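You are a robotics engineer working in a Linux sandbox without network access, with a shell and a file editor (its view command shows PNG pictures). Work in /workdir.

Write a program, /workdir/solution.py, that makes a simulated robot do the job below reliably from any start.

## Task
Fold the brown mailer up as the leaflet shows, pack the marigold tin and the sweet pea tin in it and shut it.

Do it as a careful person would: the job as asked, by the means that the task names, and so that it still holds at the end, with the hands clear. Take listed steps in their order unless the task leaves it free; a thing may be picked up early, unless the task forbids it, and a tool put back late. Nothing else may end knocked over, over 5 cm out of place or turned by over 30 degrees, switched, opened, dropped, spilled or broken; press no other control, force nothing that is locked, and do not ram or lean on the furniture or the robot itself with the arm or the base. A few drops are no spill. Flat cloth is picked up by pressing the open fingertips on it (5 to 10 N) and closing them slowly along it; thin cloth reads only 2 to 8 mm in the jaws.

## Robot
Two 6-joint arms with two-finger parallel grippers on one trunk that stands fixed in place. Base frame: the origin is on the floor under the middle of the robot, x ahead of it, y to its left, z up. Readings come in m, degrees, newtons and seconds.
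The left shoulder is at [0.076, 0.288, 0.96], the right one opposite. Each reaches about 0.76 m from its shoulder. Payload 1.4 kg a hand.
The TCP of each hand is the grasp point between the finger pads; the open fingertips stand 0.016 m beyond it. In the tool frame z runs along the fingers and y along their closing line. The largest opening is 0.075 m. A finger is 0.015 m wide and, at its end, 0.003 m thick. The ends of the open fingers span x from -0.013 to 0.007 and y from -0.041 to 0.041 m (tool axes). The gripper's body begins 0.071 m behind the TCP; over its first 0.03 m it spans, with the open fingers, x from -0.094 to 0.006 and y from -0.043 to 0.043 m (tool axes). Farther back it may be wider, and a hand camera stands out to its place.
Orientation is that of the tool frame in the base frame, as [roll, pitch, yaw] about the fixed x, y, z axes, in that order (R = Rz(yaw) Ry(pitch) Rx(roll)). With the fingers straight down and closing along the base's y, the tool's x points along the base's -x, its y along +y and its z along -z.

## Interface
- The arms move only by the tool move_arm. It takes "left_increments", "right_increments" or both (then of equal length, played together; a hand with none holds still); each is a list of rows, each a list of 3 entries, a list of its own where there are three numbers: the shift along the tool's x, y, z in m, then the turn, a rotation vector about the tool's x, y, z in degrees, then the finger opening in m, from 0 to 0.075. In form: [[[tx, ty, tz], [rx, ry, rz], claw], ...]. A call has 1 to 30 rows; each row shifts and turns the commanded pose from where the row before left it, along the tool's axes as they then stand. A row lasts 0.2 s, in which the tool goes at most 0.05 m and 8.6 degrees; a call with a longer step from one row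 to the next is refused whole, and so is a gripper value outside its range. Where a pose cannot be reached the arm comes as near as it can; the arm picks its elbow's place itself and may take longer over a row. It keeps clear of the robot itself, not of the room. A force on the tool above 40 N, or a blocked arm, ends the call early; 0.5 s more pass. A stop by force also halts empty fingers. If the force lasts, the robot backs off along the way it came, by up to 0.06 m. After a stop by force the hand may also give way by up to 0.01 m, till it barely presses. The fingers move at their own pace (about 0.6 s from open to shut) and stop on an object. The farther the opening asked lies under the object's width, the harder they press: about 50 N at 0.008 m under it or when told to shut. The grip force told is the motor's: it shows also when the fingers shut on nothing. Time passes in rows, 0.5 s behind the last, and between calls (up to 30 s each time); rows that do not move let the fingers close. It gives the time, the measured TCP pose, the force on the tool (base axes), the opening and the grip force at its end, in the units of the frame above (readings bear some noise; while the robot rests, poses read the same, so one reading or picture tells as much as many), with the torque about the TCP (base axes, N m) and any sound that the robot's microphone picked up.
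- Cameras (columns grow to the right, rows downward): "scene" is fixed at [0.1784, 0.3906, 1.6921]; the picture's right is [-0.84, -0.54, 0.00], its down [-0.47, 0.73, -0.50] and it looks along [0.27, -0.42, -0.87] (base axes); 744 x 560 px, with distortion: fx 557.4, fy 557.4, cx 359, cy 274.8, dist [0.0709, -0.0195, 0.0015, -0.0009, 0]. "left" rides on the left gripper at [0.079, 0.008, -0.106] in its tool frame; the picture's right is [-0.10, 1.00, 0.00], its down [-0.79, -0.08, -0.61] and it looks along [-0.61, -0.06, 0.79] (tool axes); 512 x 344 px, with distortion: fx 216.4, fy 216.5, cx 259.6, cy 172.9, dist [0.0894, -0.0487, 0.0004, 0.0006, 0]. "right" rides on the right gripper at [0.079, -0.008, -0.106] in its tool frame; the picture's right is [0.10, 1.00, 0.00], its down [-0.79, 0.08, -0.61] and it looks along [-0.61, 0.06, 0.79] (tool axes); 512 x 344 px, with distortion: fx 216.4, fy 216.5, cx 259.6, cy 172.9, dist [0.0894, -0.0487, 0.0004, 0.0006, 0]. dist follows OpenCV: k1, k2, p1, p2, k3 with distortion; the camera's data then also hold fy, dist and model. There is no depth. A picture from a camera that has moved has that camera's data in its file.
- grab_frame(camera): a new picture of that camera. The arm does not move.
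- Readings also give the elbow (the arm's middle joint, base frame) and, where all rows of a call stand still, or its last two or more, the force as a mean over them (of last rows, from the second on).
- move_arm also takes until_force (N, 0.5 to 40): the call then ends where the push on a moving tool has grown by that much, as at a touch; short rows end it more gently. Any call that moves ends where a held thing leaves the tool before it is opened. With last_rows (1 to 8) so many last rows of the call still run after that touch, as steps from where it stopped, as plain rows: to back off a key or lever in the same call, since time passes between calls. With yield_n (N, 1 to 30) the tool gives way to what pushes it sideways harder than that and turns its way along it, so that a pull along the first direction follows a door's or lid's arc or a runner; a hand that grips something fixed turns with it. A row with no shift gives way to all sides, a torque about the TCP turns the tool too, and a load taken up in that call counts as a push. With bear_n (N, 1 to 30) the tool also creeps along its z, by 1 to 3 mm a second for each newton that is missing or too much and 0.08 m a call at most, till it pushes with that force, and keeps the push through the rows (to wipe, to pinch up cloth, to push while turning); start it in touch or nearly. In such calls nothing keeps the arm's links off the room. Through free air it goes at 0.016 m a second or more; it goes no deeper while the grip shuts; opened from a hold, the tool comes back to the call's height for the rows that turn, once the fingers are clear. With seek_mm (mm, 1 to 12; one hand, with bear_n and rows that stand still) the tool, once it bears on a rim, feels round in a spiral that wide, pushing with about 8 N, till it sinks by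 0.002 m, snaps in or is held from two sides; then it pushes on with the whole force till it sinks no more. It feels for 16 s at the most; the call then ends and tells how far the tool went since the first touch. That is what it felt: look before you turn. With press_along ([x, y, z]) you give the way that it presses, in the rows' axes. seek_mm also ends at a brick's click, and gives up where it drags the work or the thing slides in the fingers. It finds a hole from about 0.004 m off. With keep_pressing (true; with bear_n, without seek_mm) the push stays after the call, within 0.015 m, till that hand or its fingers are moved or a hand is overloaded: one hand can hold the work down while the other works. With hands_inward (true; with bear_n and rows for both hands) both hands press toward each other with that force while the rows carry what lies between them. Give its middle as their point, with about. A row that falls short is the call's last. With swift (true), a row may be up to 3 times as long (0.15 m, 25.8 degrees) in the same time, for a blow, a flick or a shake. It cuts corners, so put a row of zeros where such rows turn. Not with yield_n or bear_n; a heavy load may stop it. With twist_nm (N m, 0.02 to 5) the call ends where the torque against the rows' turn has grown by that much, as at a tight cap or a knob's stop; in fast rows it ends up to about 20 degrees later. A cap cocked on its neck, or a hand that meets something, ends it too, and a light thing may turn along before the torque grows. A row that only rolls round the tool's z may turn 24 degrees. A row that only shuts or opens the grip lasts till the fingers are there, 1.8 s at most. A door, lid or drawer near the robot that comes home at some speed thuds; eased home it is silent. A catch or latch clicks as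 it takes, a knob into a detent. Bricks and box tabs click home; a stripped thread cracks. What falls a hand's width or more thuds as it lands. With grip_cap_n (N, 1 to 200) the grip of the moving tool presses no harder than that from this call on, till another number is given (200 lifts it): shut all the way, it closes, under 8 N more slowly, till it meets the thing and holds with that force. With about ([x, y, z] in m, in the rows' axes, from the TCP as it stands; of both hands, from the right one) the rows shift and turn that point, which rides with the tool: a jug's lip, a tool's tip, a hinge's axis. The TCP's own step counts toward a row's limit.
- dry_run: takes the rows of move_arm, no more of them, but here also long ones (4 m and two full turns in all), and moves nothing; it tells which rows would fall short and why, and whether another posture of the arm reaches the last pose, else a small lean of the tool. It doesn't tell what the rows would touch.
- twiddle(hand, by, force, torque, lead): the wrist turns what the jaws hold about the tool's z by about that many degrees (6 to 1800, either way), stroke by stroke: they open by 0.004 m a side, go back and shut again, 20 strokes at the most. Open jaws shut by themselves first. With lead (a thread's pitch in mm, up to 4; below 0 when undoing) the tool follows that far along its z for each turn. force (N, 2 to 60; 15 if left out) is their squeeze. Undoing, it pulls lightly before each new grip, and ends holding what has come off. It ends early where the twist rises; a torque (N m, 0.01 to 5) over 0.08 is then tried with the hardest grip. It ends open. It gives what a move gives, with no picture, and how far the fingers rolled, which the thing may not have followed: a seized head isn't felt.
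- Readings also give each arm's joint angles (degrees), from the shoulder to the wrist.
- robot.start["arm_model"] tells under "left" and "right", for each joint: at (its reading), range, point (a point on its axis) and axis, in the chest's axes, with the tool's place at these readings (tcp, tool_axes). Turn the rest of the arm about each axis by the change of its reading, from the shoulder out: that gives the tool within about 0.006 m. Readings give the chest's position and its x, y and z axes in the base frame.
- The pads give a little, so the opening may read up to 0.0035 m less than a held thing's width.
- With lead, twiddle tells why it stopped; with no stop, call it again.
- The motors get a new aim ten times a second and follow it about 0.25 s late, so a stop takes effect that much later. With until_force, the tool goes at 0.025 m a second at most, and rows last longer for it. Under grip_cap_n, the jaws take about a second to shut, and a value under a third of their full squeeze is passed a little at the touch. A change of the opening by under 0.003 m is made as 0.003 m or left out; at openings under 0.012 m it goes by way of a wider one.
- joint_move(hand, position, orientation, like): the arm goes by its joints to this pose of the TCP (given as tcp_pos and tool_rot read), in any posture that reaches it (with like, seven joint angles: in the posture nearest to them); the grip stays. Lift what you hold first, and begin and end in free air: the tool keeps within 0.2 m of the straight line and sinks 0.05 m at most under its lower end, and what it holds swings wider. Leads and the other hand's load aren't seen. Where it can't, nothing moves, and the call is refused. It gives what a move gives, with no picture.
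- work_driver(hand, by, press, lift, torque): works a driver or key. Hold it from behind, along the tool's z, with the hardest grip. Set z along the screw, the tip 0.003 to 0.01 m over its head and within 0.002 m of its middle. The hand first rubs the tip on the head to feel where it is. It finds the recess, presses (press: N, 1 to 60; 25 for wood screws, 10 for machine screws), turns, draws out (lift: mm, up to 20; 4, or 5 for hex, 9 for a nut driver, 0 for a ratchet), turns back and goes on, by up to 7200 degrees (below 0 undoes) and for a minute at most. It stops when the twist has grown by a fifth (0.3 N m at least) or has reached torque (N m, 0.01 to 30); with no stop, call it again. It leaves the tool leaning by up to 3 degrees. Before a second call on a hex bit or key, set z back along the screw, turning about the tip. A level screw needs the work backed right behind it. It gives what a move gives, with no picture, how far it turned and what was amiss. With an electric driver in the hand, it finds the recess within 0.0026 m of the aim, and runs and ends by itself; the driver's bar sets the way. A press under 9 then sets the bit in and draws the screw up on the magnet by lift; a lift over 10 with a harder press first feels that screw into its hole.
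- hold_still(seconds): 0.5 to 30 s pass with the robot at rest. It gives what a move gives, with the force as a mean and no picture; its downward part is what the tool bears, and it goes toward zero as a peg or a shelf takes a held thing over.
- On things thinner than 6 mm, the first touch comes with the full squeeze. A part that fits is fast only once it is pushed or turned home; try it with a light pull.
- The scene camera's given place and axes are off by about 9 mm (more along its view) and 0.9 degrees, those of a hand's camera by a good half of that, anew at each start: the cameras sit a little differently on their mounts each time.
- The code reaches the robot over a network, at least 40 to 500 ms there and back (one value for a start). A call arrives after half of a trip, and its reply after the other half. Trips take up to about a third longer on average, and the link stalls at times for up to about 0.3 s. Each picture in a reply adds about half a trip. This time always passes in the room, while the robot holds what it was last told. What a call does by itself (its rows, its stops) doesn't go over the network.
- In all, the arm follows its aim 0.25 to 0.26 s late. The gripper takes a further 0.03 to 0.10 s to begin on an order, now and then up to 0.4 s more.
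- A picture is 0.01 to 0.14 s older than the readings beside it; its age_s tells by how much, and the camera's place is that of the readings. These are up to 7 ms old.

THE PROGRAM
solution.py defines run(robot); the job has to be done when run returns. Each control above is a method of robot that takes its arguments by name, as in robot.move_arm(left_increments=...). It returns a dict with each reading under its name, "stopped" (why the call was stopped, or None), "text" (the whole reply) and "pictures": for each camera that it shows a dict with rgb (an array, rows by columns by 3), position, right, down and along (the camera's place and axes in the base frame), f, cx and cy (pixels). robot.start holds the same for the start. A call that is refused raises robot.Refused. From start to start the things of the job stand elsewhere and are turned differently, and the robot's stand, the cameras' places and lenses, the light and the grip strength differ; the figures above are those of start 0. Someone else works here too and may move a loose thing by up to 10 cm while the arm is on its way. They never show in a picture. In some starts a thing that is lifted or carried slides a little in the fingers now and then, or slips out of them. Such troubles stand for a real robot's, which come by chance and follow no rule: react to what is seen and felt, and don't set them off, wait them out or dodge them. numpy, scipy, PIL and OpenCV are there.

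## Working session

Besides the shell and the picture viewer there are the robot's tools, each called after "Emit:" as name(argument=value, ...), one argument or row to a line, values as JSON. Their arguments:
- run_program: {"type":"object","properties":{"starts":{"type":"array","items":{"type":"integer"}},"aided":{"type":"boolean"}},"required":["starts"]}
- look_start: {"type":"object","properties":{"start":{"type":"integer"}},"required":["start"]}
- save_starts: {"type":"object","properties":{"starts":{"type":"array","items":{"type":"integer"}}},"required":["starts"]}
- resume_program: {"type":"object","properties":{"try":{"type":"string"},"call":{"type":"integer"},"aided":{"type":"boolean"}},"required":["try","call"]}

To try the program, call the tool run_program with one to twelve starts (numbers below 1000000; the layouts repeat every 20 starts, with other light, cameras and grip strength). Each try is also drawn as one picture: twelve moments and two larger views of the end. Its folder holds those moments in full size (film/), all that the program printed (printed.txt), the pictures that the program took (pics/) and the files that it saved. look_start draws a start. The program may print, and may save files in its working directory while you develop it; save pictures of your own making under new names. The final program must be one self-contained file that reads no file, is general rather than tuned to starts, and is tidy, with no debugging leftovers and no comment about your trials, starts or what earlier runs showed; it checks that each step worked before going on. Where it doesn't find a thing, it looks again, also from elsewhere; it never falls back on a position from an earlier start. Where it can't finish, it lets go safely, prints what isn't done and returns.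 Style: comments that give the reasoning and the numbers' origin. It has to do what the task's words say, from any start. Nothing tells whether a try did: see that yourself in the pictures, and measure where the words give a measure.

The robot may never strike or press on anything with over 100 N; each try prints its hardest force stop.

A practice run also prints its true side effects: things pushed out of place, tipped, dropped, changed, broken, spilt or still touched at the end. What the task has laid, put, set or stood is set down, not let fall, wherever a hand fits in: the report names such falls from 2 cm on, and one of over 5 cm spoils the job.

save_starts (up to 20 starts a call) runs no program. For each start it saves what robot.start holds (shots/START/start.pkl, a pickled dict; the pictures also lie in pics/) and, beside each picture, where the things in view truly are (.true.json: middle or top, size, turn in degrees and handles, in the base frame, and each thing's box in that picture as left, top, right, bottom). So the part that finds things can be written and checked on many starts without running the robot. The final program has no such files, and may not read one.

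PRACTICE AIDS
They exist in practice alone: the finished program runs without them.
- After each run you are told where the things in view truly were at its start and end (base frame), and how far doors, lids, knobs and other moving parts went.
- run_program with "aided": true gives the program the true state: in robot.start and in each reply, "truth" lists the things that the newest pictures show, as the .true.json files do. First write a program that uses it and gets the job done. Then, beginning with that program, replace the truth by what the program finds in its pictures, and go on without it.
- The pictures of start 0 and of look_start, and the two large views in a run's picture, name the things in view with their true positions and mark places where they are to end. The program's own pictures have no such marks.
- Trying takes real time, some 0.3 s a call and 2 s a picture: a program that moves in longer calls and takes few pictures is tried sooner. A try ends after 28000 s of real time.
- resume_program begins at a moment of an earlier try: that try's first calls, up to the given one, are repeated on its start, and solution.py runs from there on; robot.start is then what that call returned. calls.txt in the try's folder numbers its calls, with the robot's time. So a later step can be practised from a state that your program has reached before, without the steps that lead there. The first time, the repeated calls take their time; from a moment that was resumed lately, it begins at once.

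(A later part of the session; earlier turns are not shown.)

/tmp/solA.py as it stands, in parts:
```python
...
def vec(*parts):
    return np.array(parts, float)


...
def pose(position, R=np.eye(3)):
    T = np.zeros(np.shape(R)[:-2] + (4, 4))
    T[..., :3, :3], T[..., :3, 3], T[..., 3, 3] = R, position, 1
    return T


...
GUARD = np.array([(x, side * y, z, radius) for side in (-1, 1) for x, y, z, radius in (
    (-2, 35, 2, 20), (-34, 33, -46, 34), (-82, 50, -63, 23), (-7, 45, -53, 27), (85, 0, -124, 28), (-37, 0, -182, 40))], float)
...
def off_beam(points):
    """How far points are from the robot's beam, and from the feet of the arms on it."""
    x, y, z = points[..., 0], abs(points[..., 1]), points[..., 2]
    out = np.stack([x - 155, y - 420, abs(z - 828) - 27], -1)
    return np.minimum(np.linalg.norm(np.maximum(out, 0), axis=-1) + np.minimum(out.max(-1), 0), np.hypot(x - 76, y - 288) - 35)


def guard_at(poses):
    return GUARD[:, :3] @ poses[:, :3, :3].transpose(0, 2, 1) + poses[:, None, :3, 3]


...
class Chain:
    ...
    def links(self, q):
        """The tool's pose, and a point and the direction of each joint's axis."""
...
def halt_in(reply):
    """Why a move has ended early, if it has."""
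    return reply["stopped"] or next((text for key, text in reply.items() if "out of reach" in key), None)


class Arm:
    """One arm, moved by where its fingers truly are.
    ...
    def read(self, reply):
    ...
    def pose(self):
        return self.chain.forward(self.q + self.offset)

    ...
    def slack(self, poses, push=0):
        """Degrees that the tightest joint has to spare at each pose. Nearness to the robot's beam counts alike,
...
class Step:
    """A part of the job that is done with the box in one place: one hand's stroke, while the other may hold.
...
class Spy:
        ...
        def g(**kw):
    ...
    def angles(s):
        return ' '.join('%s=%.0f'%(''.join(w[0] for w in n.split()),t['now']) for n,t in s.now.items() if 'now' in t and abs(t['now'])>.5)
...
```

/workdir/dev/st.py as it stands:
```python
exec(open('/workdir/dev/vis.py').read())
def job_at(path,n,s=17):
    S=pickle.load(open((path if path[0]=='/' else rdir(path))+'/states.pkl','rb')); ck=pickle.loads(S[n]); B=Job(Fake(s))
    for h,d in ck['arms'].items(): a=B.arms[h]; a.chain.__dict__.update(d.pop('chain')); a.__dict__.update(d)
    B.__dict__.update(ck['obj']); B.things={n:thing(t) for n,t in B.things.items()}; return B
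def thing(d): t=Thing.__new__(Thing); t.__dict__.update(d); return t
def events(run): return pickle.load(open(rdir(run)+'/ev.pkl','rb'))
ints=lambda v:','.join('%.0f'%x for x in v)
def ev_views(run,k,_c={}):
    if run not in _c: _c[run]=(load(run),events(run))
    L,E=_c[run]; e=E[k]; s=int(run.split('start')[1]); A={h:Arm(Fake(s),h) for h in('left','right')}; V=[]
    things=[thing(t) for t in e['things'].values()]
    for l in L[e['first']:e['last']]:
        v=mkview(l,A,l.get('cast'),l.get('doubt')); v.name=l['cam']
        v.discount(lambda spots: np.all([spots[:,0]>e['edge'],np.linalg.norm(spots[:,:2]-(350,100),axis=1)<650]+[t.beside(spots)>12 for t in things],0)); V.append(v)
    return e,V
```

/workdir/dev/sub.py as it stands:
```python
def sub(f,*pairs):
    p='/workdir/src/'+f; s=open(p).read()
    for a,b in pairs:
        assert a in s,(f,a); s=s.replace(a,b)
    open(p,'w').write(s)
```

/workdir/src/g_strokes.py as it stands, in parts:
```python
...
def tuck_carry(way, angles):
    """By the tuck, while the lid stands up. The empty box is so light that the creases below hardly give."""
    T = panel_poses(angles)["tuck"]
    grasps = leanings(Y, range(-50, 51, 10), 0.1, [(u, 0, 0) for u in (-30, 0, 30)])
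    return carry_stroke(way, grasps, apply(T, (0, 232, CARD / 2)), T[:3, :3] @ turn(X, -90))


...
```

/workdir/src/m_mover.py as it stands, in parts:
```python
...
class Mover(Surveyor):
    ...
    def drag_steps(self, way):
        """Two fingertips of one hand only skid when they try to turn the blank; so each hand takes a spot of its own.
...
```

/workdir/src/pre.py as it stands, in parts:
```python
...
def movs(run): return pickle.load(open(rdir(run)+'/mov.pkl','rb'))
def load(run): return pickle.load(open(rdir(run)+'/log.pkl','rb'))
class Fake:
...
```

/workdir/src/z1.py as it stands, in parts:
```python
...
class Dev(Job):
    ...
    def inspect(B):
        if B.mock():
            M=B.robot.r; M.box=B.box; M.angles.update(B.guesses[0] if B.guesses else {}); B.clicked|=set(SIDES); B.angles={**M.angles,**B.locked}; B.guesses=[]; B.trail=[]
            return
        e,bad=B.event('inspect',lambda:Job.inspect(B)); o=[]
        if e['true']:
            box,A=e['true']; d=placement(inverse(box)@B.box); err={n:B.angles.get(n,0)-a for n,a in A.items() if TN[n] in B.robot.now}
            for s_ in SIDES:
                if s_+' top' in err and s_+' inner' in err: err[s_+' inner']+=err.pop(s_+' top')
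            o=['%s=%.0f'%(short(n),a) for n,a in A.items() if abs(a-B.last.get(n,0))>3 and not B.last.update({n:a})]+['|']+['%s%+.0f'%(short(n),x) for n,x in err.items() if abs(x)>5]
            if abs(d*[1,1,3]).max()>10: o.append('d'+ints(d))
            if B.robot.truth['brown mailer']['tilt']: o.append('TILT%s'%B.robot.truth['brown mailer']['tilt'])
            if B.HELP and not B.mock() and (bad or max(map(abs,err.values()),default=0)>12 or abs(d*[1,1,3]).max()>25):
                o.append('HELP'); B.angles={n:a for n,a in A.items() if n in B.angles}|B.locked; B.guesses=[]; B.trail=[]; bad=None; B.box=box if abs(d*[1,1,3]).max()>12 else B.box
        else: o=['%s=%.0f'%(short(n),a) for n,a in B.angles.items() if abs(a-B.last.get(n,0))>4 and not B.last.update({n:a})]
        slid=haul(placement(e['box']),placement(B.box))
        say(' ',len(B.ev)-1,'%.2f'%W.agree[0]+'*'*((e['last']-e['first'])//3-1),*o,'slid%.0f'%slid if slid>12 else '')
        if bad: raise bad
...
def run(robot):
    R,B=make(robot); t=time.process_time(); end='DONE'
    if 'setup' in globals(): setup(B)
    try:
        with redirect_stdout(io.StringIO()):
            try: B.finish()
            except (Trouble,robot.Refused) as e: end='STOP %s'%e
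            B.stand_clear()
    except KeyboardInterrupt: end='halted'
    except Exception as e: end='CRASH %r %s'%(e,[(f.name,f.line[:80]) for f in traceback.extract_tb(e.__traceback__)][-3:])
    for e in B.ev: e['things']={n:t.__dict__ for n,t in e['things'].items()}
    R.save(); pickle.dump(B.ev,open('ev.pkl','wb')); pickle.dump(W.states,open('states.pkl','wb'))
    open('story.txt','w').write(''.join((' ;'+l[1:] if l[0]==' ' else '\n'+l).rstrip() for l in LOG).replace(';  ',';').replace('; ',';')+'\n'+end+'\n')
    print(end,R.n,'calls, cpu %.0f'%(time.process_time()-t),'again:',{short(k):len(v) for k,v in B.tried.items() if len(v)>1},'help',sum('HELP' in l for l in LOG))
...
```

Emit:
run_program(
  starts=[21,22,23,6,32,39],
  aided=true,
)

```text
start 21: the program ran to its end; ended at 207 s after 58 calls; force stops 0; side effects: none; picture: runs/087_start21/film.png
truly, at the start (base frame, m): brown mailer middle [0.205, 0.174, 0.741], turned -76.0 degrees; marigold tin middle [0.243, -0.078, 0.764], turned -97.0 degrees; brown mailer inside top [0.209, 0.175, 0.742], turned -76.0 degrees; sweet pea tin middle [0.335, -0.082, 0.764], turned -88.0 degrees; brown mailer lid middle [0.358, 0.212, 0.741], turned to -0.0 degrees (shut 90.0, open 0.0); brown mailer back wall middle [0.282, 0.193, 0.741], turned to -0.0 degrees (shut 90.0, open 0.0); brown mailer left lid wing middle [0.337, 0.306, 0.741], turned to 0.0 degrees (shut 90.0, open 0.0); brown mailer left back ear middle [0.255, 0.296, 0.741], turned to 0.0 degrees (shut 90.0, open 0.0); brown mailer tuck flap middle [0.431, 0.23, 0.741], turned to -0.0 degrees (shut 90.0, open 0.0); brown mailer left outer wall middle [0.178, 0.283, 0.741], turned to -0.0 degrees (shut 90.0,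 open 0.0); brown mailer right lid wing middle [0.383, 0.118, 0.741], turned to 0.0 degrees (shut 90.0, open 0.0); brown mailer left wall top middle [0.172, 0.31, 0.741], turned to 0.0 degrees (shut 90.0, open 0.0); brown mailer right back ear middle [0.306, 0.089, 0.741], turned to 0.0 degrees (shut 90.0, open 0.0); brown mailer left inner wall middle [0.165, 0.338, 0.741], turned to 0.0 degrees (shut 90.0, open 0.0); brown mailer right outer wall middle [0.232, 0.065, 0.741], turned to -0.0 degrees (shut 90.0, open 0.0); brown mailer front wall middle [0.128, 0.155, 0.741], turned to 0.0 degrees (shut 90.0, open 0.0)
truly, at the end (base frame, m): brown mailer middle [0.205, 0.174, 0.741], turned -76.0 degrees; marigold tin middle [0.243, -0.078, 0.764], turned -97.0 degrees; brown mailer inside top [0.209, 0.175, 0.742], turned -76.0 degrees; sweet pea tin middle [0.335, -0.082, 0.764], turned -88.0 degrees; brown mailer left lid wing middle [0.337, 0.306, 0.741], turned to 0.0 degrees (shut 90.0, open 0.0); brown mailer left back ear middle [0.255, 0.296, 0.741], turned to 0.0 degrees (shut 90.0, open 0.0); brown mailer left inner wall middle [0.165, 0.338, 0.741], turned to 0.0 degrees (shut 90.0, open 0.0); brown mailer left wall top middle [0.172, 0.31, 0.741], turned to 0.0 degrees (shut 90.0, open 0.0); brown mailer left outer wall middle [0.178, 0.283, 0.741], turned to -0.0 degrees (shut 90.0, open 0.0); brown mailer lid middle [0.358, 0.212, 0.741], turned to -0.0 degrees (shut 90.0, open 0.0); brown mailer tuck flap middle [0.431, 0.23, 0.741], turned to -0.0 degrees (shut 90.0, open 0.0); brown mailer back wall middle [0.282, 0.193, 0.741], turned to -0.0 degrees (shut 90.0, open 0.0); brown mailer left front ear middle [0.104, 0.259, 0.741], turned to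 -0.0 degrees (shut 90.0, open 0.0); yellow t-shirt middle [0.61, -0.306, 0.768], its own corners (two of the hem, then the upper outer ends) [[0.547, -0.288, 0.742], [0.576, -0.375, 0.742], [0.606, -0.402, 0.741], [0.566, -0.224, 0.741]], the middle of its top edge [0.71, -0.327, 0.742], 20% lying open
truly, parts that move: brown mailer lid turns from 90 (shut) to 0 (open) degrees: -0 at the start, -0 to -0 on the way, -0 at the end; brown mailer back wall turns from 90 (shut) to 0 (open) degrees: -0 at the start, -0 to -0 on the way, -0 at the end; brown mailer left lid wing turns from 90 (shut) to 0 (open) degrees: 0 at the start, 0 to 0 on the way, 0 at the end; brown mailer left back ear turns from 90 (shut) to 0 (open) degrees: 0 at the start, 0 to 0 on the way, 0 at the end; brown mailer tuck flap turns from 90 (shut) to 0 (open) degrees: -0 at the start, -0 to -0 on the way, -0 at the end; brown mailer left outer wall turns from 90 (shut) to 0 (open) degrees: -0 at the start, -0 to -0 on the way, -0 at the end; brown mailer right lid wing turns from 90 (shut) to 0 (open) degrees: 0 at the start, 0 to 0 on the way, 0 at the end; brown mailer left wall top turns from 90 (shut) to 0 (open) degrees: 0 at the start, 0 to 0 on the way, 0 at the end
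STOP the things on the table could not be made out 58 calls, cpu 11 again: {} help 0

start 22: the program ran to its end; ended at 708 s after 291 calls; force stops 0; side effects: none; picture: runs/087_start22/film.png
truly, at the start (base frame, m): brown mailer middle [0.29, 0.258, 0.741], turned -86.0 degrees; marigold tin middle [0.412, -0.043, 0.764], turned 90.0 degrees; brown mailer inside top [0.294, 0.259, 0.742], turned -86.0 degrees; sweet pea tin middle [0.32, -0.05, 0.764], turned 99.0 degrees; brown mailer left outer wall middle [0.282, 0.37, 0.741], turned to -0.0 degrees (shut 90.0, open 0.0); brown mailer left back ear middle [0.36, 0.371, 0.741], turned to 0.0 degrees (shut 90.0, open 0.0); brown mailer left wall top middle [0.28, 0.398, 0.741], turned to 0.0 degrees (shut 90.0, open 0.0); brown mailer left inner wall middle [0.278, 0.426, 0.741], turned to 0.0 degrees (shut 90.0, open 0.0); brown mailer back wall middle [0.369, 0.264, 0.741], turned to -0.0 degrees (shut 90.0, open 0.0); brown mailer left front ear middle [0.204, 0.359, 0.741], turned to -0.0 degrees (shut 90.0, open 0.0); brown mailer left lid wing middle [0.442, 0.367, 0.741], turned to 0.0 degrees (shut 90.0, open 0.0); brown mailer front wall middle [0.211, 0.253, 0.741], turned to 0.0 degrees (shut 90.0, open 0.0); brown mailer lid middle [0.447, 0.27, 0.741], turned to -0.0 degrees (shut 90.0, open 0.0); brown mailer right back ear middle [0.375, 0.158, 0.741], turned to 0.0 degrees (shut 90.0, open 0.0); brown mailer right outer wall middle [0.298, 0.147, 0.741], turned to -0.0 degrees (shut 90.0, open 0.0); brown mailer right front ear middle [0.22, 0.146, 0.741], turned to -0.0 degrees (shut 90.0, open 0.0)
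truly, at the end (base frame, m): brown mailer middle [0.324, 0.158, 0.741], turned 4.0 degrees; marigold tin middle [0.412, -0.043, 0.764], turned 90.0 degrees; sweet pea tin middle [0.32, -0.05, 0.764], turned 99.0 degrees; brown mailer tuck flap middle [0.319, 0.234, 0.919], turned to 11.9 degrees (shut 90.0, open 0.0); brown mailer lid middle [0.32, 0.224, 0.844], turned to -8.0 degrees (shut 90.0, open 0.0); brown mailer right lid wing middle [0.416, 0.231, 0.846], turned to 0.1 degrees (shut 90.0, open 0.0); brown mailer left lid wing middle [0.223, 0.218, 0.846], turned to 0.1 degrees (shut 90.0, open 0.0); brown mailer back wall middle [0.321, 0.213, 0.767], turned to 86.9 degrees (shut 90.0, open 0.0); brown mailer right back ear middle [0.421, 0.233, 0.765], turned to -37.1 degrees (shut 90.0, open 0.0); brown mailer left back ear middle [0.218, 0.22, 0.765], turned to -37.1 degrees (shut 90.0, open 0.0); brown mailer right outer wall middle [0.436, 0.165, 0.741], turned to 0.1 degrees (shut 90.0, open 0.0); brown mailer left outer wall middle [0.213, 0.15, 0.741], turned to 0.0 degrees (shut 90.0, open 0.0); brown mailer right wall top middle [0.464, 0.167, 0.741], turned to -0.7 degrees (shut 90.0, open 0.0)
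truly, parts that move: brown mailer left outer wall turns from 90 (shut) to 0 (open) degrees: -0 at the start, -0.1 to 0.2 on the way, 0 at the end; brown mailer left back ear turns from 90 (shut) to 0 (open) degrees: 0 at the start, -73.7 to 0.1 on the way, -37.1 at the end; brown mailer left wall top turns from 90 (shut) to 0 (open) degrees: 0 at the start, 0 to 13.5 on the way, 0 at the end; brown mailer left inner wall turns from 90 (shut) to 0 (open) degrees: 0 at the start, -0.5 to 28.6 on the way, 9.1 at the end; brown mailer back wall turns from 90 (shut) to 0 (open) degrees: -0 at the start, -0.1 to 163 on the way, 86.9 at the end; brown mailer left front ear turns from 90 (shut) to 0 (open) degrees: -0 at the start, -0 to -0 on the way, 0 at the end; brown mailer left lid wing turns from 90 (shut) to 0 (open) degrees: 0 at the start, 0 to 0.1 on the way, 0.1 at the end; brown mailer front wall turns from 90 (shut) to 0 (open) degrees: 0 at the start, 0 to 38.7 on the way, 13.8 at the end
CRASH TypeError("can't multiply sequence by non-int of type 'numpy.bool'") [('slide_toward', 'for way, step in choices:'), ('<genexpr>', 'choices = chain(((way, step) for way in ways for step in self.slide_steps(way)),'), ('slide_steps', 'return [Step(self.angles, tuck_carry(way, self.angles))] * (self.angles.get("bac')] 291 calls, cpu 80 again: {'plif': 2} help 0

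start 23: the program ran to its end; ended at 747 s after 275 calls; force stops 0; side effects: none; picture: runs/087_start23/film.png
truly, at the start (base frame, m): brown mailer middle [0.391, 0.16, 0.741], turned -121.0 degrees; marigold tin middle [0.411, -0.24, 0.764], turned -61.0 degrees; brown mailer inside top [0.394, 0.158, 0.742], turned -121.0 degrees; sweet pea tin middle [0.488, -0.19, 0.764], turned -53.0 degrees; brown mailer front wall middle [0.323, 0.201, 0.741], turned to 0.0 degrees (shut 90.0, open 0.0); brown mailer left front ear middle [0.379, 0.292, 0.741], turned to -0.0 degrees (shut 90.0, open 0.0); brown mailer right front ear middle [0.269, 0.109, 0.741], turned to -0.0 degrees (shut 90.0, open 0.0); brown mailer left outer wall middle [0.448, 0.256, 0.741], turned to -0.0 degrees (shut 90.0, open 0.0); brown mailer right outer wall middle [0.333, 0.064, 0.741], turned to -0.0 degrees (shut 90.0, open 0.0); brown mailer back wall middle [0.459, 0.119, 0.741], turned to -0.0 degrees (shut 90.0, open 0.0); brown mailer left wall top middle [0.463, 0.28, 0.741], turned to 0.0 degrees (shut 90.0, open 0.0); brown mailer right wall top middle [0.318, 0.04, 0.741], turned to 0.0 degrees (shut 90.0, open 0.0); brown mailer left back ear middle [0.512, 0.211, 0.741], turned to 0.0 degrees (shut 90.0, open 0.0); brown mailer right back ear middle [0.402, 0.029, 0.741], turned to 0.0 degrees (shut 90.0, open 0.0); brown mailer left inner wall middle [0.477, 0.304, 0.741], turned to 0.0 degrees (shut 90.0, open 0.0); brown mailer right inner wall middle [0.304, 0.016, 0.741], turned to 0.0 degrees (shut 90.0, open 0.0)
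truly, at the end (base frame, m): brown mailer middle [0.402, 0.206, 0.741], turned 172.0 degrees; marigold tin middle [0.411, -0.24, 0.764], turned -61.0 degrees; brown mailer inside top [0.401, 0.202, 0.742], turned 172.0 degrees; sweet pea tin middle [0.488, -0.19, 0.764], turned -53.0 degrees; brown mailer right front ear middle [0.306, 0.297, 0.748], turned to 0.0 degrees (shut 90.0, open 0.0); brown mailer front wall middle [0.412, 0.284, 0.748], turned to 16.3 degrees (shut 90.0, open 0.0); brown mailer right inner wall middle [0.236, 0.229, 0.745], turned to 7.9 degrees (shut 90.0, open 0.0); brown mailer right wall top middle [0.263, 0.225, 0.741], turned to 0.3 degrees (shut 90.0, open 0.0); brown mailer right outer wall middle [0.291, 0.221, 0.741], turned to 0.1 degrees (shut 90.0, open 0.0); brown mailer right lid wing middle [0.298, 0.159, 0.847], turned to 0.2 degrees (shut 90.0, open 0.0); brown mailer left front ear middle [0.518, 0.268, 0.748], turned to 0.0 degrees (shut 90.0, open 0.0); brown mailer tuck flap middle [0.393, 0.14, 0.919], turned to 12.1 degrees (shut 90.0, open 0.0); brown mailer lid middle [0.394, 0.146, 0.845], turned to -8.5 degrees (shut 90.0, open 0.0); seed tin board middle [0.449, -0.215, 0.745], turned -57.0 degrees; brown mailer right back ear middle [0.292, 0.153, 0.765], turned to -37.7 degrees (shut 90.0, open 0.0); brown mailer back wall middle [0.395, 0.153, 0.767], turned to 90.3 degrees (shut 90.0, open 0.0)
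truly, parts that move: brown mailer front wall turns from 90 (shut) to 0 (open) degrees: 0 at the start, 0 to 42.9 on the way, 16.3 at the end; brown mailer left front ear turns from 90 (shut) to 0 (open) degrees: -0 at the start, -0 to -0 on the way, 0 at the end; brown mailer right front ear turns from 90 (shut) to 0 (open) degrees: -0 at the start, -0 to 0.1 on the way, 0 at the end; brown mailer left outer wall turns from 90 (shut) to 0 (open) degrees: -0 at the start, -0.1 to 0.3 on the way, 0.2 at the end; brown mailer right outer wall turns from 90 (shut) to 0 (open) degrees: -0 at the start, -0 to 0.3 on the way, 0.1 at the end; brown mailer back wall turns from 90 (shut) to 0 (open) degrees: -0 at the start, -0.1 to 162.5 on the way, 90.3 at the end; brown mailer left wall top turns from 90 (shut) to 0 (open) degrees: 0 at the start, 0 to 13.2 on the way, 0.4 at the end; brown mailer right wall top turns from 90 (shut) to 0 (open) degrees: 0 at the start, 0 to 12.9 on the way, 0.3 at the end
CRASH TypeError("can't multiply sequence by non-int of type 'numpy.bool'") [('slide_toward', 'for way, step in choices:'), ('<genexpr>', 'choices = chain(((way, step) for way in ways for step in self.slide_steps(way)),'), ('slide_steps', 'return [Step(self.angles, tuck_carry(way, self.angles))] * (self.angles.get("bac')] 275 calls, cpu 89 again: {'pff': 3} help 0

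start 6: the program ran to its end; ended at 1300 s after 438 calls; force stops 0; side effects: none; picture: runs/087_start6/film.png
truly, at the start (base frame, m): brown mailer middle [0.439, 0.224, 0.741], turned -109.0 degrees; marigold tin middle [0.476, -0.135, 0.764], turned -60.0 degrees; brown mailer inside top [0.443, 0.223, 0.742], turned -109.0 degrees; sweet pea tin middle [0.551, -0.083, 0.764], turned -51.0 degrees; brown mailer front wall middle [0.364, 0.25, 0.741], turned to 0.0 degrees (shut 90.0, open 0.0); brown mailer right front ear middle [0.33, 0.149, 0.741], turned to -0.0 degrees (shut 90.0, open 0.0); brown mailer right outer wall middle [0.402, 0.118, 0.741], turned to -0.0 degrees (shut 90.0, open 0.0); brown mailer right wall top middle [0.393, 0.091, 0.741], turned to 0.0 degrees (shut 90.0, open 0.0); brown mailer left front ear middle [0.401, 0.35, 0.741], turned to -0.0 degrees (shut 90.0, open 0.0); brown mailer right inner wall middle [0.384, 0.065, 0.741], turned to 0.0 degrees (shut 90.0, open 0.0); brown mailer left outer wall middle [0.476, 0.33, 0.741], turned to -0.0 degrees (shut 90.0, open 0.0); brown mailer back wall middle [0.514, 0.198, 0.741], turned to -0.0 degrees (shut 90.0, open 0.0); brown mailer right back ear middle [0.477, 0.098, 0.741], turned to 0.0 degrees (shut 90.0, open 0.0); brown mailer left wall top middle [0.485, 0.356, 0.741], turned to 0.0 degrees (shut 90.0, open 0.0); brown mailer left inner wall middle [0.494, 0.383, 0.741], turned to 0.0 degrees (shut 90.0, open 0.0); brown mailer left back ear middle [0.548, 0.299, 0.741], turned to 0.0 degrees (shut 90.0, open 0.0)
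truly, at the end (base frame, m): brown mailer middle [0.429, 0.253, 0.741], turned 170.0 degrees; marigold tin middle [0.476, -0.135, 0.764], turned -60.0 degrees; brown mailer inside top [0.429, 0.249, 0.742], turned 170.0 degrees; sweet pea tin middle [0.551, -0.083, 0.764], turned -51.0 degrees; brown mailer right front ear middle [0.337, 0.346, 0.748], turned to 0.1 degrees (shut 90.0, open 0.0); brown mailer front wall middle [0.442, 0.33, 0.748], turned to 15.5 degrees (shut 90.0, open 0.0); brown mailer right inner wall middle [0.264, 0.281, 0.746], turned to 11.0 degrees (shut 90.0, open 0.0); brown mailer right wall top middle [0.291, 0.276, 0.741], turned to 0.7 degrees (shut 90.0, open 0.0); brown mailer right outer wall middle [0.319, 0.271, 0.741], turned to 0.0 degrees (shut 90.0, open 0.0); brown mailer tuck flap middle [0.417, 0.182, 0.877], turned to -28.0 degrees (shut 90.0, open 0.0); brown mailer right lid wing middle [0.32, 0.184, 0.808], turned to -4.3 degrees (shut 90.0, open 0.0); brown mailer left front ear middle [0.547, 0.311, 0.748], turned to 0.0 degrees (shut 90.0, open 0.0); brown mailer right back ear middle [0.311, 0.195, 0.748], turned to 0.1 degrees (shut 90.0, open 0.0); brown mailer lid middle [0.415, 0.168, 0.805], turned to 93.0 degrees (shut 90.0, open 0.0); brown mailer back wall middle [0.416, 0.175, 0.749], turned to 16.7 degrees (shut 90.0, open 0.0); brown mailer left outer wall middle [0.54, 0.234, 0.741], turned to 0.0 degrees (shut 90.0, open 0.0)
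truly, parts that move: brown mailer front wall turns from 90 (shut) to 0 (open) degrees: 0 at the start, 0 to 40.6 on the way, 15.5 at the end; brown mailer right front ear turns from 90 (shut) to 0 (open) degrees: -0 at the start, -0 to 0.1 on the way, 0.1 at the end; brown mailer right outer wall turns from 90 (shut) to 0 (open) degrees: -0 at the start, -0.1 to -0 on the way, 0 at the end; brown mailer right wall top turns from 90 (shut) to 0 (open) degrees: 0 at the start, 0 to 6.8 on the way, 0.7 at the end; brown mailer left front ear turns from 90 (shut) to 0 (open) degrees: -0 at the start, -0 to -0 on the way, 0 at the end; brown mailer right inner wall turns from 90 (shut) to 0 (open) degrees: 0 at the start, -0.5 to 33.1 on the way, 11 at the end; brown mailer left outer wall turns from 90 (shut) to 0 (open) degrees: -0 at the start, -0.1 to 0.1 on the way, 0 at the end; brown mailer back wall turns from 90 (shut) to 0 (open) degrees: -0 at the start, -0.1 to 47.1 on the way, 16.7 at the end
CRASH TypeError("can't multiply sequence by non-int of type 'numpy.bool'") [('slide_toward', 'for way, step in choices:'), ('<genexpr>', 'choices = chain(((way, step) for way in ways for step in self.slide_steps(way)),'), ('slide_steps', 'return [Step(self.angles, tuck_carry(way, self.angles))] * (self.angles.get("bac')] 438 calls, cpu 141 again: {'ptf': 2, 'rbw': 3} help 0

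start 32: the program ran to its end; ended at 2862 s after 1074 calls; force stops 0; side effects: none; picture: runs/087_start32/film.png
truly, at the start (base frame, m): brown mailer middle [0.324, -0.018, 0.741], turned -109.0 degrees; marigold tin middle [0.374, -0.239, 0.764], turned -141.0 degrees; brown mailer inside top [0.328, -0.019, 0.742], turned -109.0 degrees; sweet pea tin middle [0.437, -0.306, 0.764], turned -133.0 degrees; brown mailer front wall middle [0.249, 0.008, 0.741], turned to 0.0 degrees (shut 90.0, open 0.0); seed tin board middle [0.406, -0.272, 0.745], turned -137.0 degrees; brown mailer left front ear middle [0.286, 0.108, 0.741], turned to -0.0 degrees (shut 90.0, open 0.0); brown mailer left outer wall middle [0.361, 0.088, 0.741], turned to -0.0 degrees (shut 90.0, open 0.0); brown mailer left wall top middle [0.37, 0.114, 0.741], turned to 0.0 degrees (shut 90.0, open 0.0); brown mailer right front ear middle [0.215, -0.093, 0.741], turned to -0.0 degrees (shut 90.0, open 0.0); brown mailer right inner wall middle [0.268, -0.177, 0.741], turned to 0.0 degrees (shut 90.0, open 0.0); brown mailer left inner wall middle [0.379, 0.141, 0.741], turned to 0.0 degrees (shut 90.0, open 0.0); brown mailer back wall middle [0.399, -0.044, 0.741], turned to -0.0 degrees (shut 90.0, open 0.0); brown mailer right outer wall middle [0.287, -0.124, 0.741], turned to -0.0 degrees (shut 90.0, open 0.0); brown mailer right back ear middle [0.362, -0.144, 0.741], turned to 0.0 degrees (shut 90.0, open 0.0); brown mailer right wall top middle [0.277, -0.15, 0.741], turned to 0.0 degrees (shut 90.0, open 0.0)
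truly, at the end (base frame, m): seed tin board middle [0.406, -0.272, 0.745], turned -137.0 degrees; brown mailer left wall top middle [0.301, 0.174, 0.793], turned to 88.0 degrees (shut 90.0, open 0.0); brown mailer left outer wall middle [0.3, 0.177, 0.767], turned to 89.5 degrees (shut 90.0, open 0.0); brown mailer left lid wing middle [0.303, 0.166, 0.772], turned to 97.9 degrees (shut 90.0, open 0.0); yellow t-shirt middle [0.66, -0.456, 0.768], its own corners (two of the hem, then the upper outer ends) [[0.597, -0.438, 0.742], [0.625, -0.525, 0.742], [0.656, -0.552, 0.741], [0.616, -0.374, 0.741]], the middle of its top edge [0.759, -0.477, 0.742], 20% lying open
truly, parts that move: brown mailer front wall turns from 90 (shut) to 0 (open) degrees: 0 at the start, 0 to 163.1 on the way, 89.3 at the end; brown mailer left front ear turns from 90 (shut) to 0 (open) degrees: -0 at the start, -72.1 to 154.8 on the way, 89.5 at the end; brown mailer left outer wall turns from 90 (shut) to 0 (open) degrees: -0 at the start, -0.1 to 90.8 on the way, 89.5 at the end; brown mailer left wall top turns from 90 (shut) to 0 (open) degrees: 0 at the start, 0 to 102.3 on the way, 88 at the end; brown mailer right front ear turns from 90 (shut) to 0 (open) degrees: -0 at the start, -72.1 to 155.2 on the way, 89.5 at the end; brown mailer right inner wall turns from 90 (shut) to 0 (open) degrees: 0 at the start, -0.4 to 107.9 on the way, 92.7 at the end; brown mailer left inner wall turns from 90 (shut) to 0 (open) degrees: 0 at the start, -0.5 to 101.9 on the way, 91.8 at the end; brown mailer back wall turns from 90 (shut) to 0 (open) degrees: -0 at the start, -0.1 to 163 on the way, 90.9 at the end
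DONE 1074 calls, cpu 338 again: {'plif': 2, 'prif': 2, 'sbw': 3, 'sfw': 2, 'rlf': 2, 'frw': 3} help 0

start 39: the program ran to its end; ended at 1015 s after 418 calls; force stops 0; side effects: none; picture: runs/087_start39/film.png
truly, at the start (base frame, m): brown mailer middle [0.475, 0.219, 0.741], turned -94.0 degrees; marigold tin middle [0.554, -0.193, 0.764], turned -7.0 degrees; brown mailer inside top [0.479, 0.218, 0.742], turned -94.0 degrees; sweet pea tin middle [0.559, -0.102, 0.764], turned 1.0 degrees; brown mailer left front ear middle [0.405, 0.331, 0.741], turned to -0.0 degrees (shut 90.0, open 0.0); brown mailer left inner wall middle [0.488, 0.386, 0.741], turned to 0.0 degrees (shut 90.0, open 0.0); brown mailer left wall top middle [0.485, 0.358, 0.741], turned to 0.0 degrees (shut 90.0, open 0.0); brown mailer left outer wall middle [0.483, 0.33, 0.741], turned to -0.0 degrees (shut 90.0, open 0.0); brown mailer front wall middle [0.396, 0.225, 0.741], turned to 0.0 degrees (shut 90.0, open 0.0); seed tin board middle [0.557, -0.147, 0.745], turned -3.0 degrees
truly, at the end (base frame, m): brown mailer middle [0.458, 0.104, 0.741], turned -5.0 degrees; marigold tin middle [0.554, -0.193, 0.764], turned -7.0 degrees; sweet pea tin middle [0.559, -0.102, 0.764], turned 1.0 degrees; brown mailer left lid wing middle [0.366, 0.172, 0.847], turned to -1.4 degrees (shut 90.0, open 0.0); brown mailer tuck flap middle [0.463, 0.164, 0.92], turned to 12.1 degrees (shut 90.0, open 0.0); brown mailer left back ear middle [0.359, 0.176, 0.765], turned to -22.1 degrees (shut 90.0, open 0.0); brown mailer lid middle [0.463, 0.163, 0.845], turned to -0.9 degrees (shut 90.0, open 0.0); brown mailer back wall middle [0.462, 0.158, 0.767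], turned to 86.9 degrees (shut 90.0, open 0.0); brown mailer right lid wing middle [0.559, 0.156, 0.847], turned to 0.1 degrees (shut 90.0, open 0.0)
truly, parts that move: brown mailer left front ear turns from 90 (shut) to 0 (open) degrees: -0 at the start, -0 to -0 on the way, 0 at the end; brown mailer left inner wall turns from 90 (shut) to 0 (open) degrees: 0 at the start, -0.5 to 36.4 on the way, 12.6 at the end; brown mailer left wall top turns from 90 (shut) to 0 (open) degrees: 0 at the start, -0.3 to 0.6 on the way, 0.4 at the end; brown mailer left outer wall turns from 90 (shut) to 0 (open) degrees: -0 at the start, -0.1 to 0.2 on the way, 0 at the end; brown mailer front wall turns from 90 (shut) to 0 (open) degrees: 0 at the start, 0 to 41 on the way, 15.1 at the end; brown mailer left back ear turns from 90 (shut) to 0 (open) degrees: 0 at the start, -45.5 to 0.1 on the way, -22.1 at the end; brown mailer back wall turns from 90 (shut) to 0 (open) degrees: -0 at the start, -0 to 154.6 on the way, 86.9 at the end; brown mailer right front ear turns from 90 (shut) to 0 (open) degrees: -0 at the start, -0 to 0.1 on the way, 0.1 at the end
CRASH TypeError("can't multiply sequence by non-int of type 'numpy.bool'") [('slide_toward', 'for way, step in choices:'), ('<genexpr>', 'choices = chain(((way, step) for way in ways for step in self.slide_steps(way)),'), ('slide_steps', 'return [Step(self.angles, tuck_carry(way, self.angles))] * (self.angles.get("bac')] 418 calls, cpu 104 again: {'pff': 2} help 0
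```

```bash
cd /workdir; for s in 22 23 6 39; do echo "== $s"; cut -c1-260 runs/087_start$s/story.txt | grep -v CRASH; done; grep -n "\] \* (\|\] \* [a-z]" src/[a-w]_*.py | cut -c1-170
```

```text
== 22

survey 77 290,260,-85 edge 156 l 799,212,-14 mt 406,-42,0 spt 310,-50,0 b 360,-48,-83 scene 4
77 plif ;l 18 ;1 0.96 li=8 |
101 plif ;l 18 ;3 0.95 |
126 prif ;l 12 ;5 0.95 ri=12 |
151 pff ;to 350,150,15 ;l 0 ;8 0.94 | slid100 ;l 18 ;10 0.93 f=14 |
196 ptf ;l 0 ;12 0.92 t=15 |
220 rbw ;to 350,150,15 ;l 0 ;15 0.95 | slid70 ;to 350,150,15 ;l 0 ;18 0.94 | slid40 ;l 10 ;21 0.86 b=87 l=-8 t=12 lbe=-37 rbe=-37 |
291 rfw ;to 325,240,15
== 23

survey 75 390,163,-120 edge 255 l 880,255,18 mt 410,-231,0 spt 487,-182,0 b 453,-212,124 scene 4
75 plif ;l 0 ;1 0.96 li=8 |
98 prif ;l 12 ;3 0.93 ri=8 |
117 pff ;l 0 ;5 0.95 |
140 pff ;l 0 ;7 0.95 f=4 |
159 pff ;to 400,210,165 ;l 0 ;10 0.92 | slid62 ;l 0 ;12 0.95 f=16 |
200 ptf ;l 12 ;14 0.92 t=15 |
224 rbw ;to 400,210,165 ;l 0~5 ;17 0.93 | slid25 ;r 20~5 ;20 0.80 b=90 l=-8 t=12 lbe=-38 rbe=-38 |
275 rfw ;to 475,90,-60
== 6

survey 75 439,219,-110 edge 304 l 928,261,6 mt 466,-142,0 spt 543,-91,0 b 503,-118,123 scene 4
75 plif ;l 0 ;1 0.95 li=8 |
96 prif ;l 0 ;3 0.95 ri=11 |
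120 pff ;to 425,210,165 ;l 0 ;6 0.90 | slid68 ;l 18 ;8 0.91 f=16 |
161 ptf ;to 425,210,165 ;l 0 ;11 0.89 | slid38 ;to 425,210,165 ;l 0 ;14 0.90 | slid26 ;to 425,210,165 ;l 0 ;17 0.92 | slid19 ;to 425,210,165 ;l 0 ;20 0.90 | slid14 ;to 425,210,165 ;l 0 ;23 0.92 | ;to 425,210,165 ;l 0 ;26 0.91 | slid23 ;l 24 ;28 0.92 t=7 |
306 ptf ;to 425,210,165 ;l 0 ;31 0.93 | slid48 ;l 12 ;33 0.82 t=21 |
350 rbw ;to 425,240,165 ;l 0~5 ;36 0.83 | slid18 ;r 30~5 ;39 0.66 b=14 l=93 t=-3 lw=-4 rw=-4 | l-6 t+13 rbe-30
405 rbw ;r 20~5 ;42 0.83 t=-28 |
438 rbw ;to 425,90,15
== 39

survey 82 460,234,-92 edge 341 l 975,207,0 mt 546,-176,0 spt 551,-85,0 b 544,-135,179 scene 4
82 plif ;l 0 ;1 0.96 li=13 |
107 prif ;l 6 ;3 0.95 ri=8 |
130 pff ;to 475,240,165 ;l 0 ;6 0.93 | slid18 ;to 475,240,165 ;l 0 ;9 0.91 | slid64 ;l 6 ;11 0.91 f=5 |
194 pff ;l 6 ;13 0.90 f=15 |
218 ptf ;to 450,90,0 ;l 24 ;16 0.94 | slid14 ;to 450,90,0 ;l 0 ;19 0.92 | slid64 ;to 450,90,0 ;l 0 ;22 0.91 | slid28 ;to 450,90,0 ;l 24 ;25 0.83 | slid45 ;l 6 ;27 0.86 t=13 | li-6
327 rbw ;to 450,120,0 ;l 0 ;30 0.83 | slid13 ;to 450,120,0 ;l 0 ;33 0.83 | ;to 450,120,0 ;l 0 ;36 0.84 | ;l 10 ;39 0.79 b=87 lbe=-22 rbe=-22 |
418 rfw ;to 475,150,-30
src/b_arm.py:45:        across = R[..., 1, :] * cos(heading)[..., None] - R[..., 0, :] * sin(heading)[..., None]
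src/b_arm.py:46:        pitch = angle_of(R[..., 2, 2], R[..., 0, 2] * cos(heading) + R[..., 1, 2] * sin(heading)) % 360
src/b_arm.py:47:        out = np.hypot(x, y) - (shoulder - foot)[0] - (wrist - forearm)[2] * sin(pitch)
src/b_arm.py:48:        up = z - (wrist - forearm)[2] * cos(pitch)
src/b_arm.py:63:        pitch = angle_of(poses[..., 2, 2], (poses[..., :3, 2] * ahead).sum(-1))[..., None]
src/b_arm.py:67:        elbow = vec(*foot[:2], shoulder[2]) + (shoulder - foot)[0] * ahead + (top - shoulder)[2] * (sin(lift) * ahead + cos(lift) * Z)
src/d_cam.py:15:    return np.stack([picture["f"] * xd + picture["cx"], picture["fy"] * yd + picture["cy"]], -1)
src/d_fit.py:62:        met = (reach > 0) & (label_at(start + reach[..., None] * rays) == np.arange(len(R))[:, None])
src/d_fit.py:86:        lines = at[:, None] + steps[:, None] * across[:, None]
src/d_fit.py:148:            normal, pull = normal + rates.T @ (weight[:, None] * rates), pull + rates.T @ (weight * miss)
src/g_strokes.py:60:    point, way = on_panel(name, angles, along, out[1] * (53.5 + radius), FINGER)
src/g_strokes.py:153:    point, way = on_panel(f"{side} inner", {**angles, f"{side} outer": outer}, out[0] * (142.7 + radius), 0, 1.2 + off)
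src/m_mover.py:24:    shifts = lengths[:, None] * (turn(Z, (parts - 1) * swing / 2) @ vec(*chord, 0))
src/m_mover.py:113:        return [Step(self.angles, tuck_carry(way, self.angles))] * (self.angles.get("back", 0) > 70) + self.drag_steps(way)
```

```bash
cd /workdir; cut -c1-250 runs/087_start32/story.txt; cat runs/087_start21/story.txt
```

```text
survey 141 328,-18,-110 edge 160 l 793,109,2 mt 373,-243,0 spt 436,-312,0 b 404,-276,44 scene 15
141 plif ;l 0 ;1 0.91 li=8 |
162 plif ;l 0 ;3 0.92 li=14 |
185 prif ;to 300,60,-60 ;l 0 ;6 0.96 | ;r 6 ;8 0.97 |
230 prif ;to 300,60,-60 ;l 0 ;11 0.96 | slid16 ;r 0 ;13 0.97 ri=8 |
274 pff ;to 350,60,0 ;l 0 ;16 0.94 | slid32 ;l 0 ;18 0.92 f=14 |
316 ptf ;l 0 ;20 0.93 t=15 |
338 rbw ;l 10 ;23 0.77 b=88 l=-7 t=12 lbe=-37 rbe=-37 |
367 rfw ;r 10 ;26 0.85 f=88 lfe=-36 rfe=-36 |
394 flbei ;to 375,60,-75 ;l 0 ;28 0.81 | ;l 5 ;31 0.83 b=83 lbe=80 |
431 flfei ;to 325,90,-120 ;l 0 ;33 0.77 | ;l 0 ;36 0.78 f=83 lfe=81 |
471 frbei ;to 375,60,-105 ;r 0 ;38 0.77 f=88 rbe=-28 | ;r 5 ;41 0.84 b=69 rbe=77 |
511 frfei ;to 300,90,90 ;l 0 ;43 0.81 | ;to 300,90,90 ;l 0 ;45 0.81 | ;l 0 ;48 0.81 f=74 rfe=79 |
563 sbw ;to 325,30,-120 ;l 0 ;50 0.69 f=88 | ;l 40 ;52 0.83 b=89 | slid18
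595 rlf ;to 325,30,-120 ;l 0 ;54 0.71 | ;l 18 ;57 0.83 f=84 b=82 lo=46 lt=10 li=18 |
640 sbw ;l 48 ;59 0.75 b=88 lo=34 |
656 sfw ;l 24 ;61 0.83 f=88 |
673 rlf ;l 18 ;64 0.84 b=84 lo=48 |
702 sfw ;l 24 ;66 0.83 lfe=85 |
719 sbw ;to 400,150,-90 ;l 0 ;68 0.80 | ;l 48 ;70 0.78 b=88 lbe=85 |
750 rlfi ;l 24 ;[click, click] ;73 0.81 lo=90 lt=88 li=92 lfe=89 lbe=89 | li+7
782 rrf ;r 12 ;76 0.82 ro=45 rt=16 ri=13 rfe=84 rbe=84 |
808 rrfi ;r 18 ;[click, click] ;79 0.60 ro=90 rt=88 ri=93 rfe=90 rbe=90 |
840 flw ;to 325,150,-90 ;l 0 ;81 0.77 | ;l 50 ;84 0.81 l=-1 lw=98 |
882 frw ;r 75~12 ;! there is no free way for the left hand ['begin', 'begin', 'come'] ;85 0.67 |
889 frw ;r 80~12 ;! there is no free way for the left hand ['begin', 'begin', 'come'] ;86 0.76 |
896 frw ;to 325,90,-75 ;l 0~5 ;88 0.71 | ;r 65~5 ;91 0.67 rw=98 |
940 bt ;l 60 ;94 0.67 l=-24 t=50 |
966 pmt ;r 27 ;tin 377,-241 ;tin -37,-3 ;97 0.69 |
1001 pspt ;r 27 ;tin 435,-308 ;aim 99 0.62/231 12 ;tin 44,5 ;100 0.72 |
1035 ll ;l 20 ;102 0.70 l=27 |
1048 sl ;r 40 ;105 0.79 l=91 t=88 | lw-6
DONE

STOP the things on the table could not be made out
```

```bash
cd /workdir; stat -c '%y %n' runs/087*/story.txt | cut -c6-19,36-; cat > /tmp/e7.py <<'EOF'
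exec(open('/workdir/dev/sub.py').read())
sub('m_mover.py',('''        return [Step(self.angles, tuck_carry(way, self.angles))] * (self.angles.get("back", 0) > 70) + self.drag_steps(way)
''','''        if self.angles.get("back", 0) > 70:
            return [Step(self.angles, tuck_carry(way, self.angles)), *self.drag_steps(way)]
        return self.drag_steps(way)
'''))
sub('z1.py',("B.angles={**M.angles,**B.locked}; B.guesses=[]","B.angles={n:np.float64(a) for n,a in {**M.angles,**B.locked}.items()}; B.guesses=[]"),
("with redirect_stdout(io.StringIO()):","with redirect_stdout(out:=io.StringIO()):"),
("    for e in B.ev: e['things']","    open('out.txt','w').write(out.getvalue())\n    for e in B.ev: e['things']"))
EOF
python3 /tmp/e7.py; grep -n "\* sides\|sides)" src/[a-w]_*.py | cut -c1-140; cut -c1-60 runs/087_start21/calls.txt | awk '{print $4}' | uniq -c | tr '\n' ' ' | tr -s ' '; python3 - <<'EOF'
exec(open('/workdir/dev/st.py').read())
L=load('087_start21'); print(''.join(l['cam'][0] for l in L))
for m in movs('087_start21'):
    if halt_in(m['r']): print(m['n'],str(halt_in(m['r']))[:150])
cv2.imwrite('/tmp/a.png',np.hstack([cv2.resize(l['pic']['rgb'],(400,290)) for l in L[:4]])[...,::-1])
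EOF
```

```text
01-02 08:10:26 runs/087_start21/story.txt
01-02 08:21:01 runs/087_start22/story.txt
01-02 08:21:20 runs/087_start23/story.txt
01-02 09:02:19 runs/087_start32/story.txt
01-02 08:26:51 runs/087_start39/story.txt
01-02 08:32:14 runs/087_start6/story.txt
src/g_strokes.py:333:def wall_carry(way, sides):
src/g_strokes.py:336:    grasps += leanings(X, range(-50, 51, 10), 0.1, [(u, v, 0) for u in (-83, 83) for v in (-25, 0)]) * sides
 1 grab_frame 1 move_arm 1 joint_move 1 move_arm 1 joint_move 2 move_arm 2 grab_frame 4 move_arm 1 grab_frame 2 move_arm 1 joint_move 2 move_arm 2 grab_frame 1 move_arm 1 grab_frame 2 move_arm 1 joint_move 2 move_arm 2 grab_frame 4 move_arm 1 grab_frame 2 move_arm 1 joint_move 2 move_arm 2 grab_frame 4 move_arm 1 grab_frame 3 move_arm 1 grab_frame 1 move_arm 1 grab_frame 1 move_arm 1 grab_frame 2 move_arm 1 joint_move srssrssrssrsllll
13 row 11 (row 11: the arm would meet the robot's body; short by 0.006 m and 4.0 degrees)
22 row 7 (row 7: the arm would meet the robot's body; short by 0.005 m and 1.0 degrees)
34 row 10 (row 10: the arm would meet the robot's body; short by 0.011 m and 5.0 degrees)
56 row 20 (row 20: the arm would meet the robot's body; short by 0.004 m and 6.0 degrees)
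```

View /tmp/a.png

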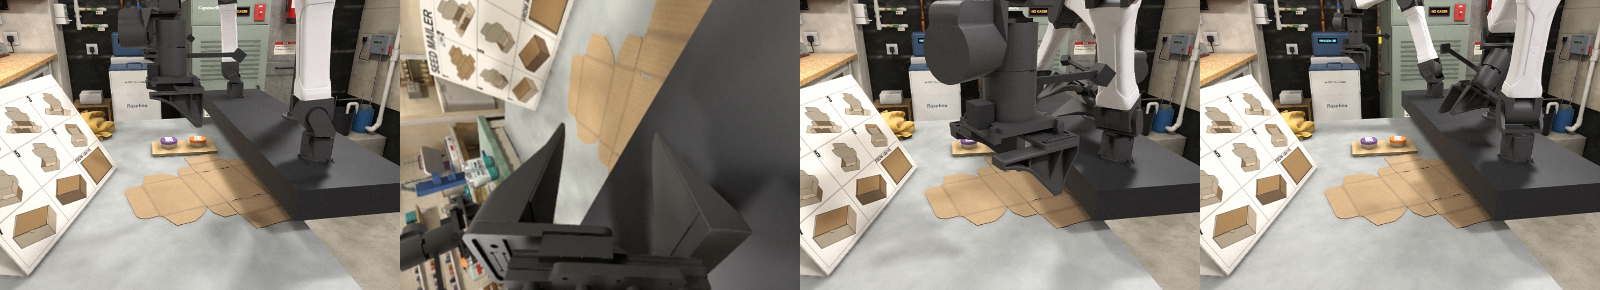

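```bash
cd /workdir; python3 - <<'EOF'
exec(open('/workdir/dev/st.py').read())
A={h:Arm(Fake(1),h) for h in('left','right')}
for run in('087_start21',):
  for m in movs(run):
    if halt_in(m['r']):
        h=m['hand'][0]; a=A[h]; a.read(m['r']); a.refused=[]; T=a.pose(); g=guard_at(T[None])[0]; d=off_beam(g)-GUARD[:,3]; k=d.argmin(); J=a.chain.links(a.q)[1]
        print(m['n'],h,'tcp',ints(T[:3,3]),'z',ints(10*T[:3,2]),'x',ints(10*T[:3,0]),'q',ints(a.q),'beam %.0f'%d[k],k,ints(g[k]),'slack %.0f'%a.slack(T[None])[0])
        for name,P in(('own shoulder',a.chain.points[1]),('own foot',vec(*a.chain.points[0,:2],900))): print('    ',name,ints(P),ints(np.sort(np.linalg.norm(g-P,axis=1)-GUARD[:,3])[:3]),(np.linalg.norm(g-P,axis=1)-GUARD[:,3]).argmin())
        print('     chest',ints(np.sort(np.hypot(g[:,0],g[:,1])-GUARD[:,3])[:3]),ints(g[np.hypot(g[:,0],g[:,1]).argmin()]),'wrist',ints(J[3]),ints(J[4]),'elbow',ints(J[2]))
EOF
ls dev/; grep -n "BEAM_POINTS\|off_beam" src/[a-w]_*.py | cut -c1-120
```

```text
13 left tcp 149,129,929 z 5,2,-8 x 8,-1,5 q 101,-4,134,70,120,-75 beam 44 6 149,95,919 slack 14
     own shoulder 80,298,960 109,110,113 2
     own foot 60,300,900 115,125,140 2
     chest 57,57,65 48,74,926 wrist 17,74,1111 15,63,1028 elbow 59,296,1223
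22 right tcp 150,70,1079 z 7,3,-6 x 2,-10,-2 q 96,16,76,68,137,-9 beam 100 8 55,131,1102 slack 16
     own shoulder 74,-286,960 269,269,342 4
     own foot 60,-300,900 319,319,379 4
     chest 12,12,65 14,50,1204 wrist 26,37,1265 20,99,1209 elbow 51,-209,1214
34 left tcp 151,103,980 z 5,2,-8 x 9,-0,5 q 98,-4,121,80,119,-76 beam 90 2 45,144,997 slack 4
     own shoulder 80,298,960 139,142,149 2
     own foot 60,300,900 162,170,182 2
     chest 37,37,46 52,45,982 wrist 24,56,1167 21,39,1085 elbow 60,299,1223
56 left tcp 201,279,901 z -1,-6,-8 x -8,-4,4 q -26,1,135,65,61,-0 beam 5 4 138,316,1033 slack 0
     own shoulder 80,298,960 67,67,95 4
     own foot 60,300,900 105,108,127 6
     chest 317,317,317 221,254,915 wrist 273,405,1089 282,410,1006 elbow 82,311,1224
base0.py
cam.py
drags.py
e1.py
e2.py
e3.py
e3r.py
e4r.py
e5r.py
e6r.py
evalins.py
flat0.py
kin.py
mockbot.py
mockck.py
mv.py
pre.py
prises.py
sheet.py
st.py
sub.py
vis.py
src/a_hand.py:13:BEAM_POINTS = np.array(list(product(np.linspace(-90, 165, 8), np.linspace(-450, 450, 22), (815, 885))))
src/a_hand.py:19:def off_beam(points):
src/b_arm.py:142:        hand = off_beam(guard_at(read)) - GUARD[:, 3]
src/b_arm.py:144:        slack[near] = np.minimum(slack[near], (np.minimum(hand.min(1), off_beam(joints[3]) - 55) - 5 - 
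src/l_watch.py:23:        parts = [BEAM_POINTS] + [part for each in self.arms.values() for part in each.parts(each is no
```

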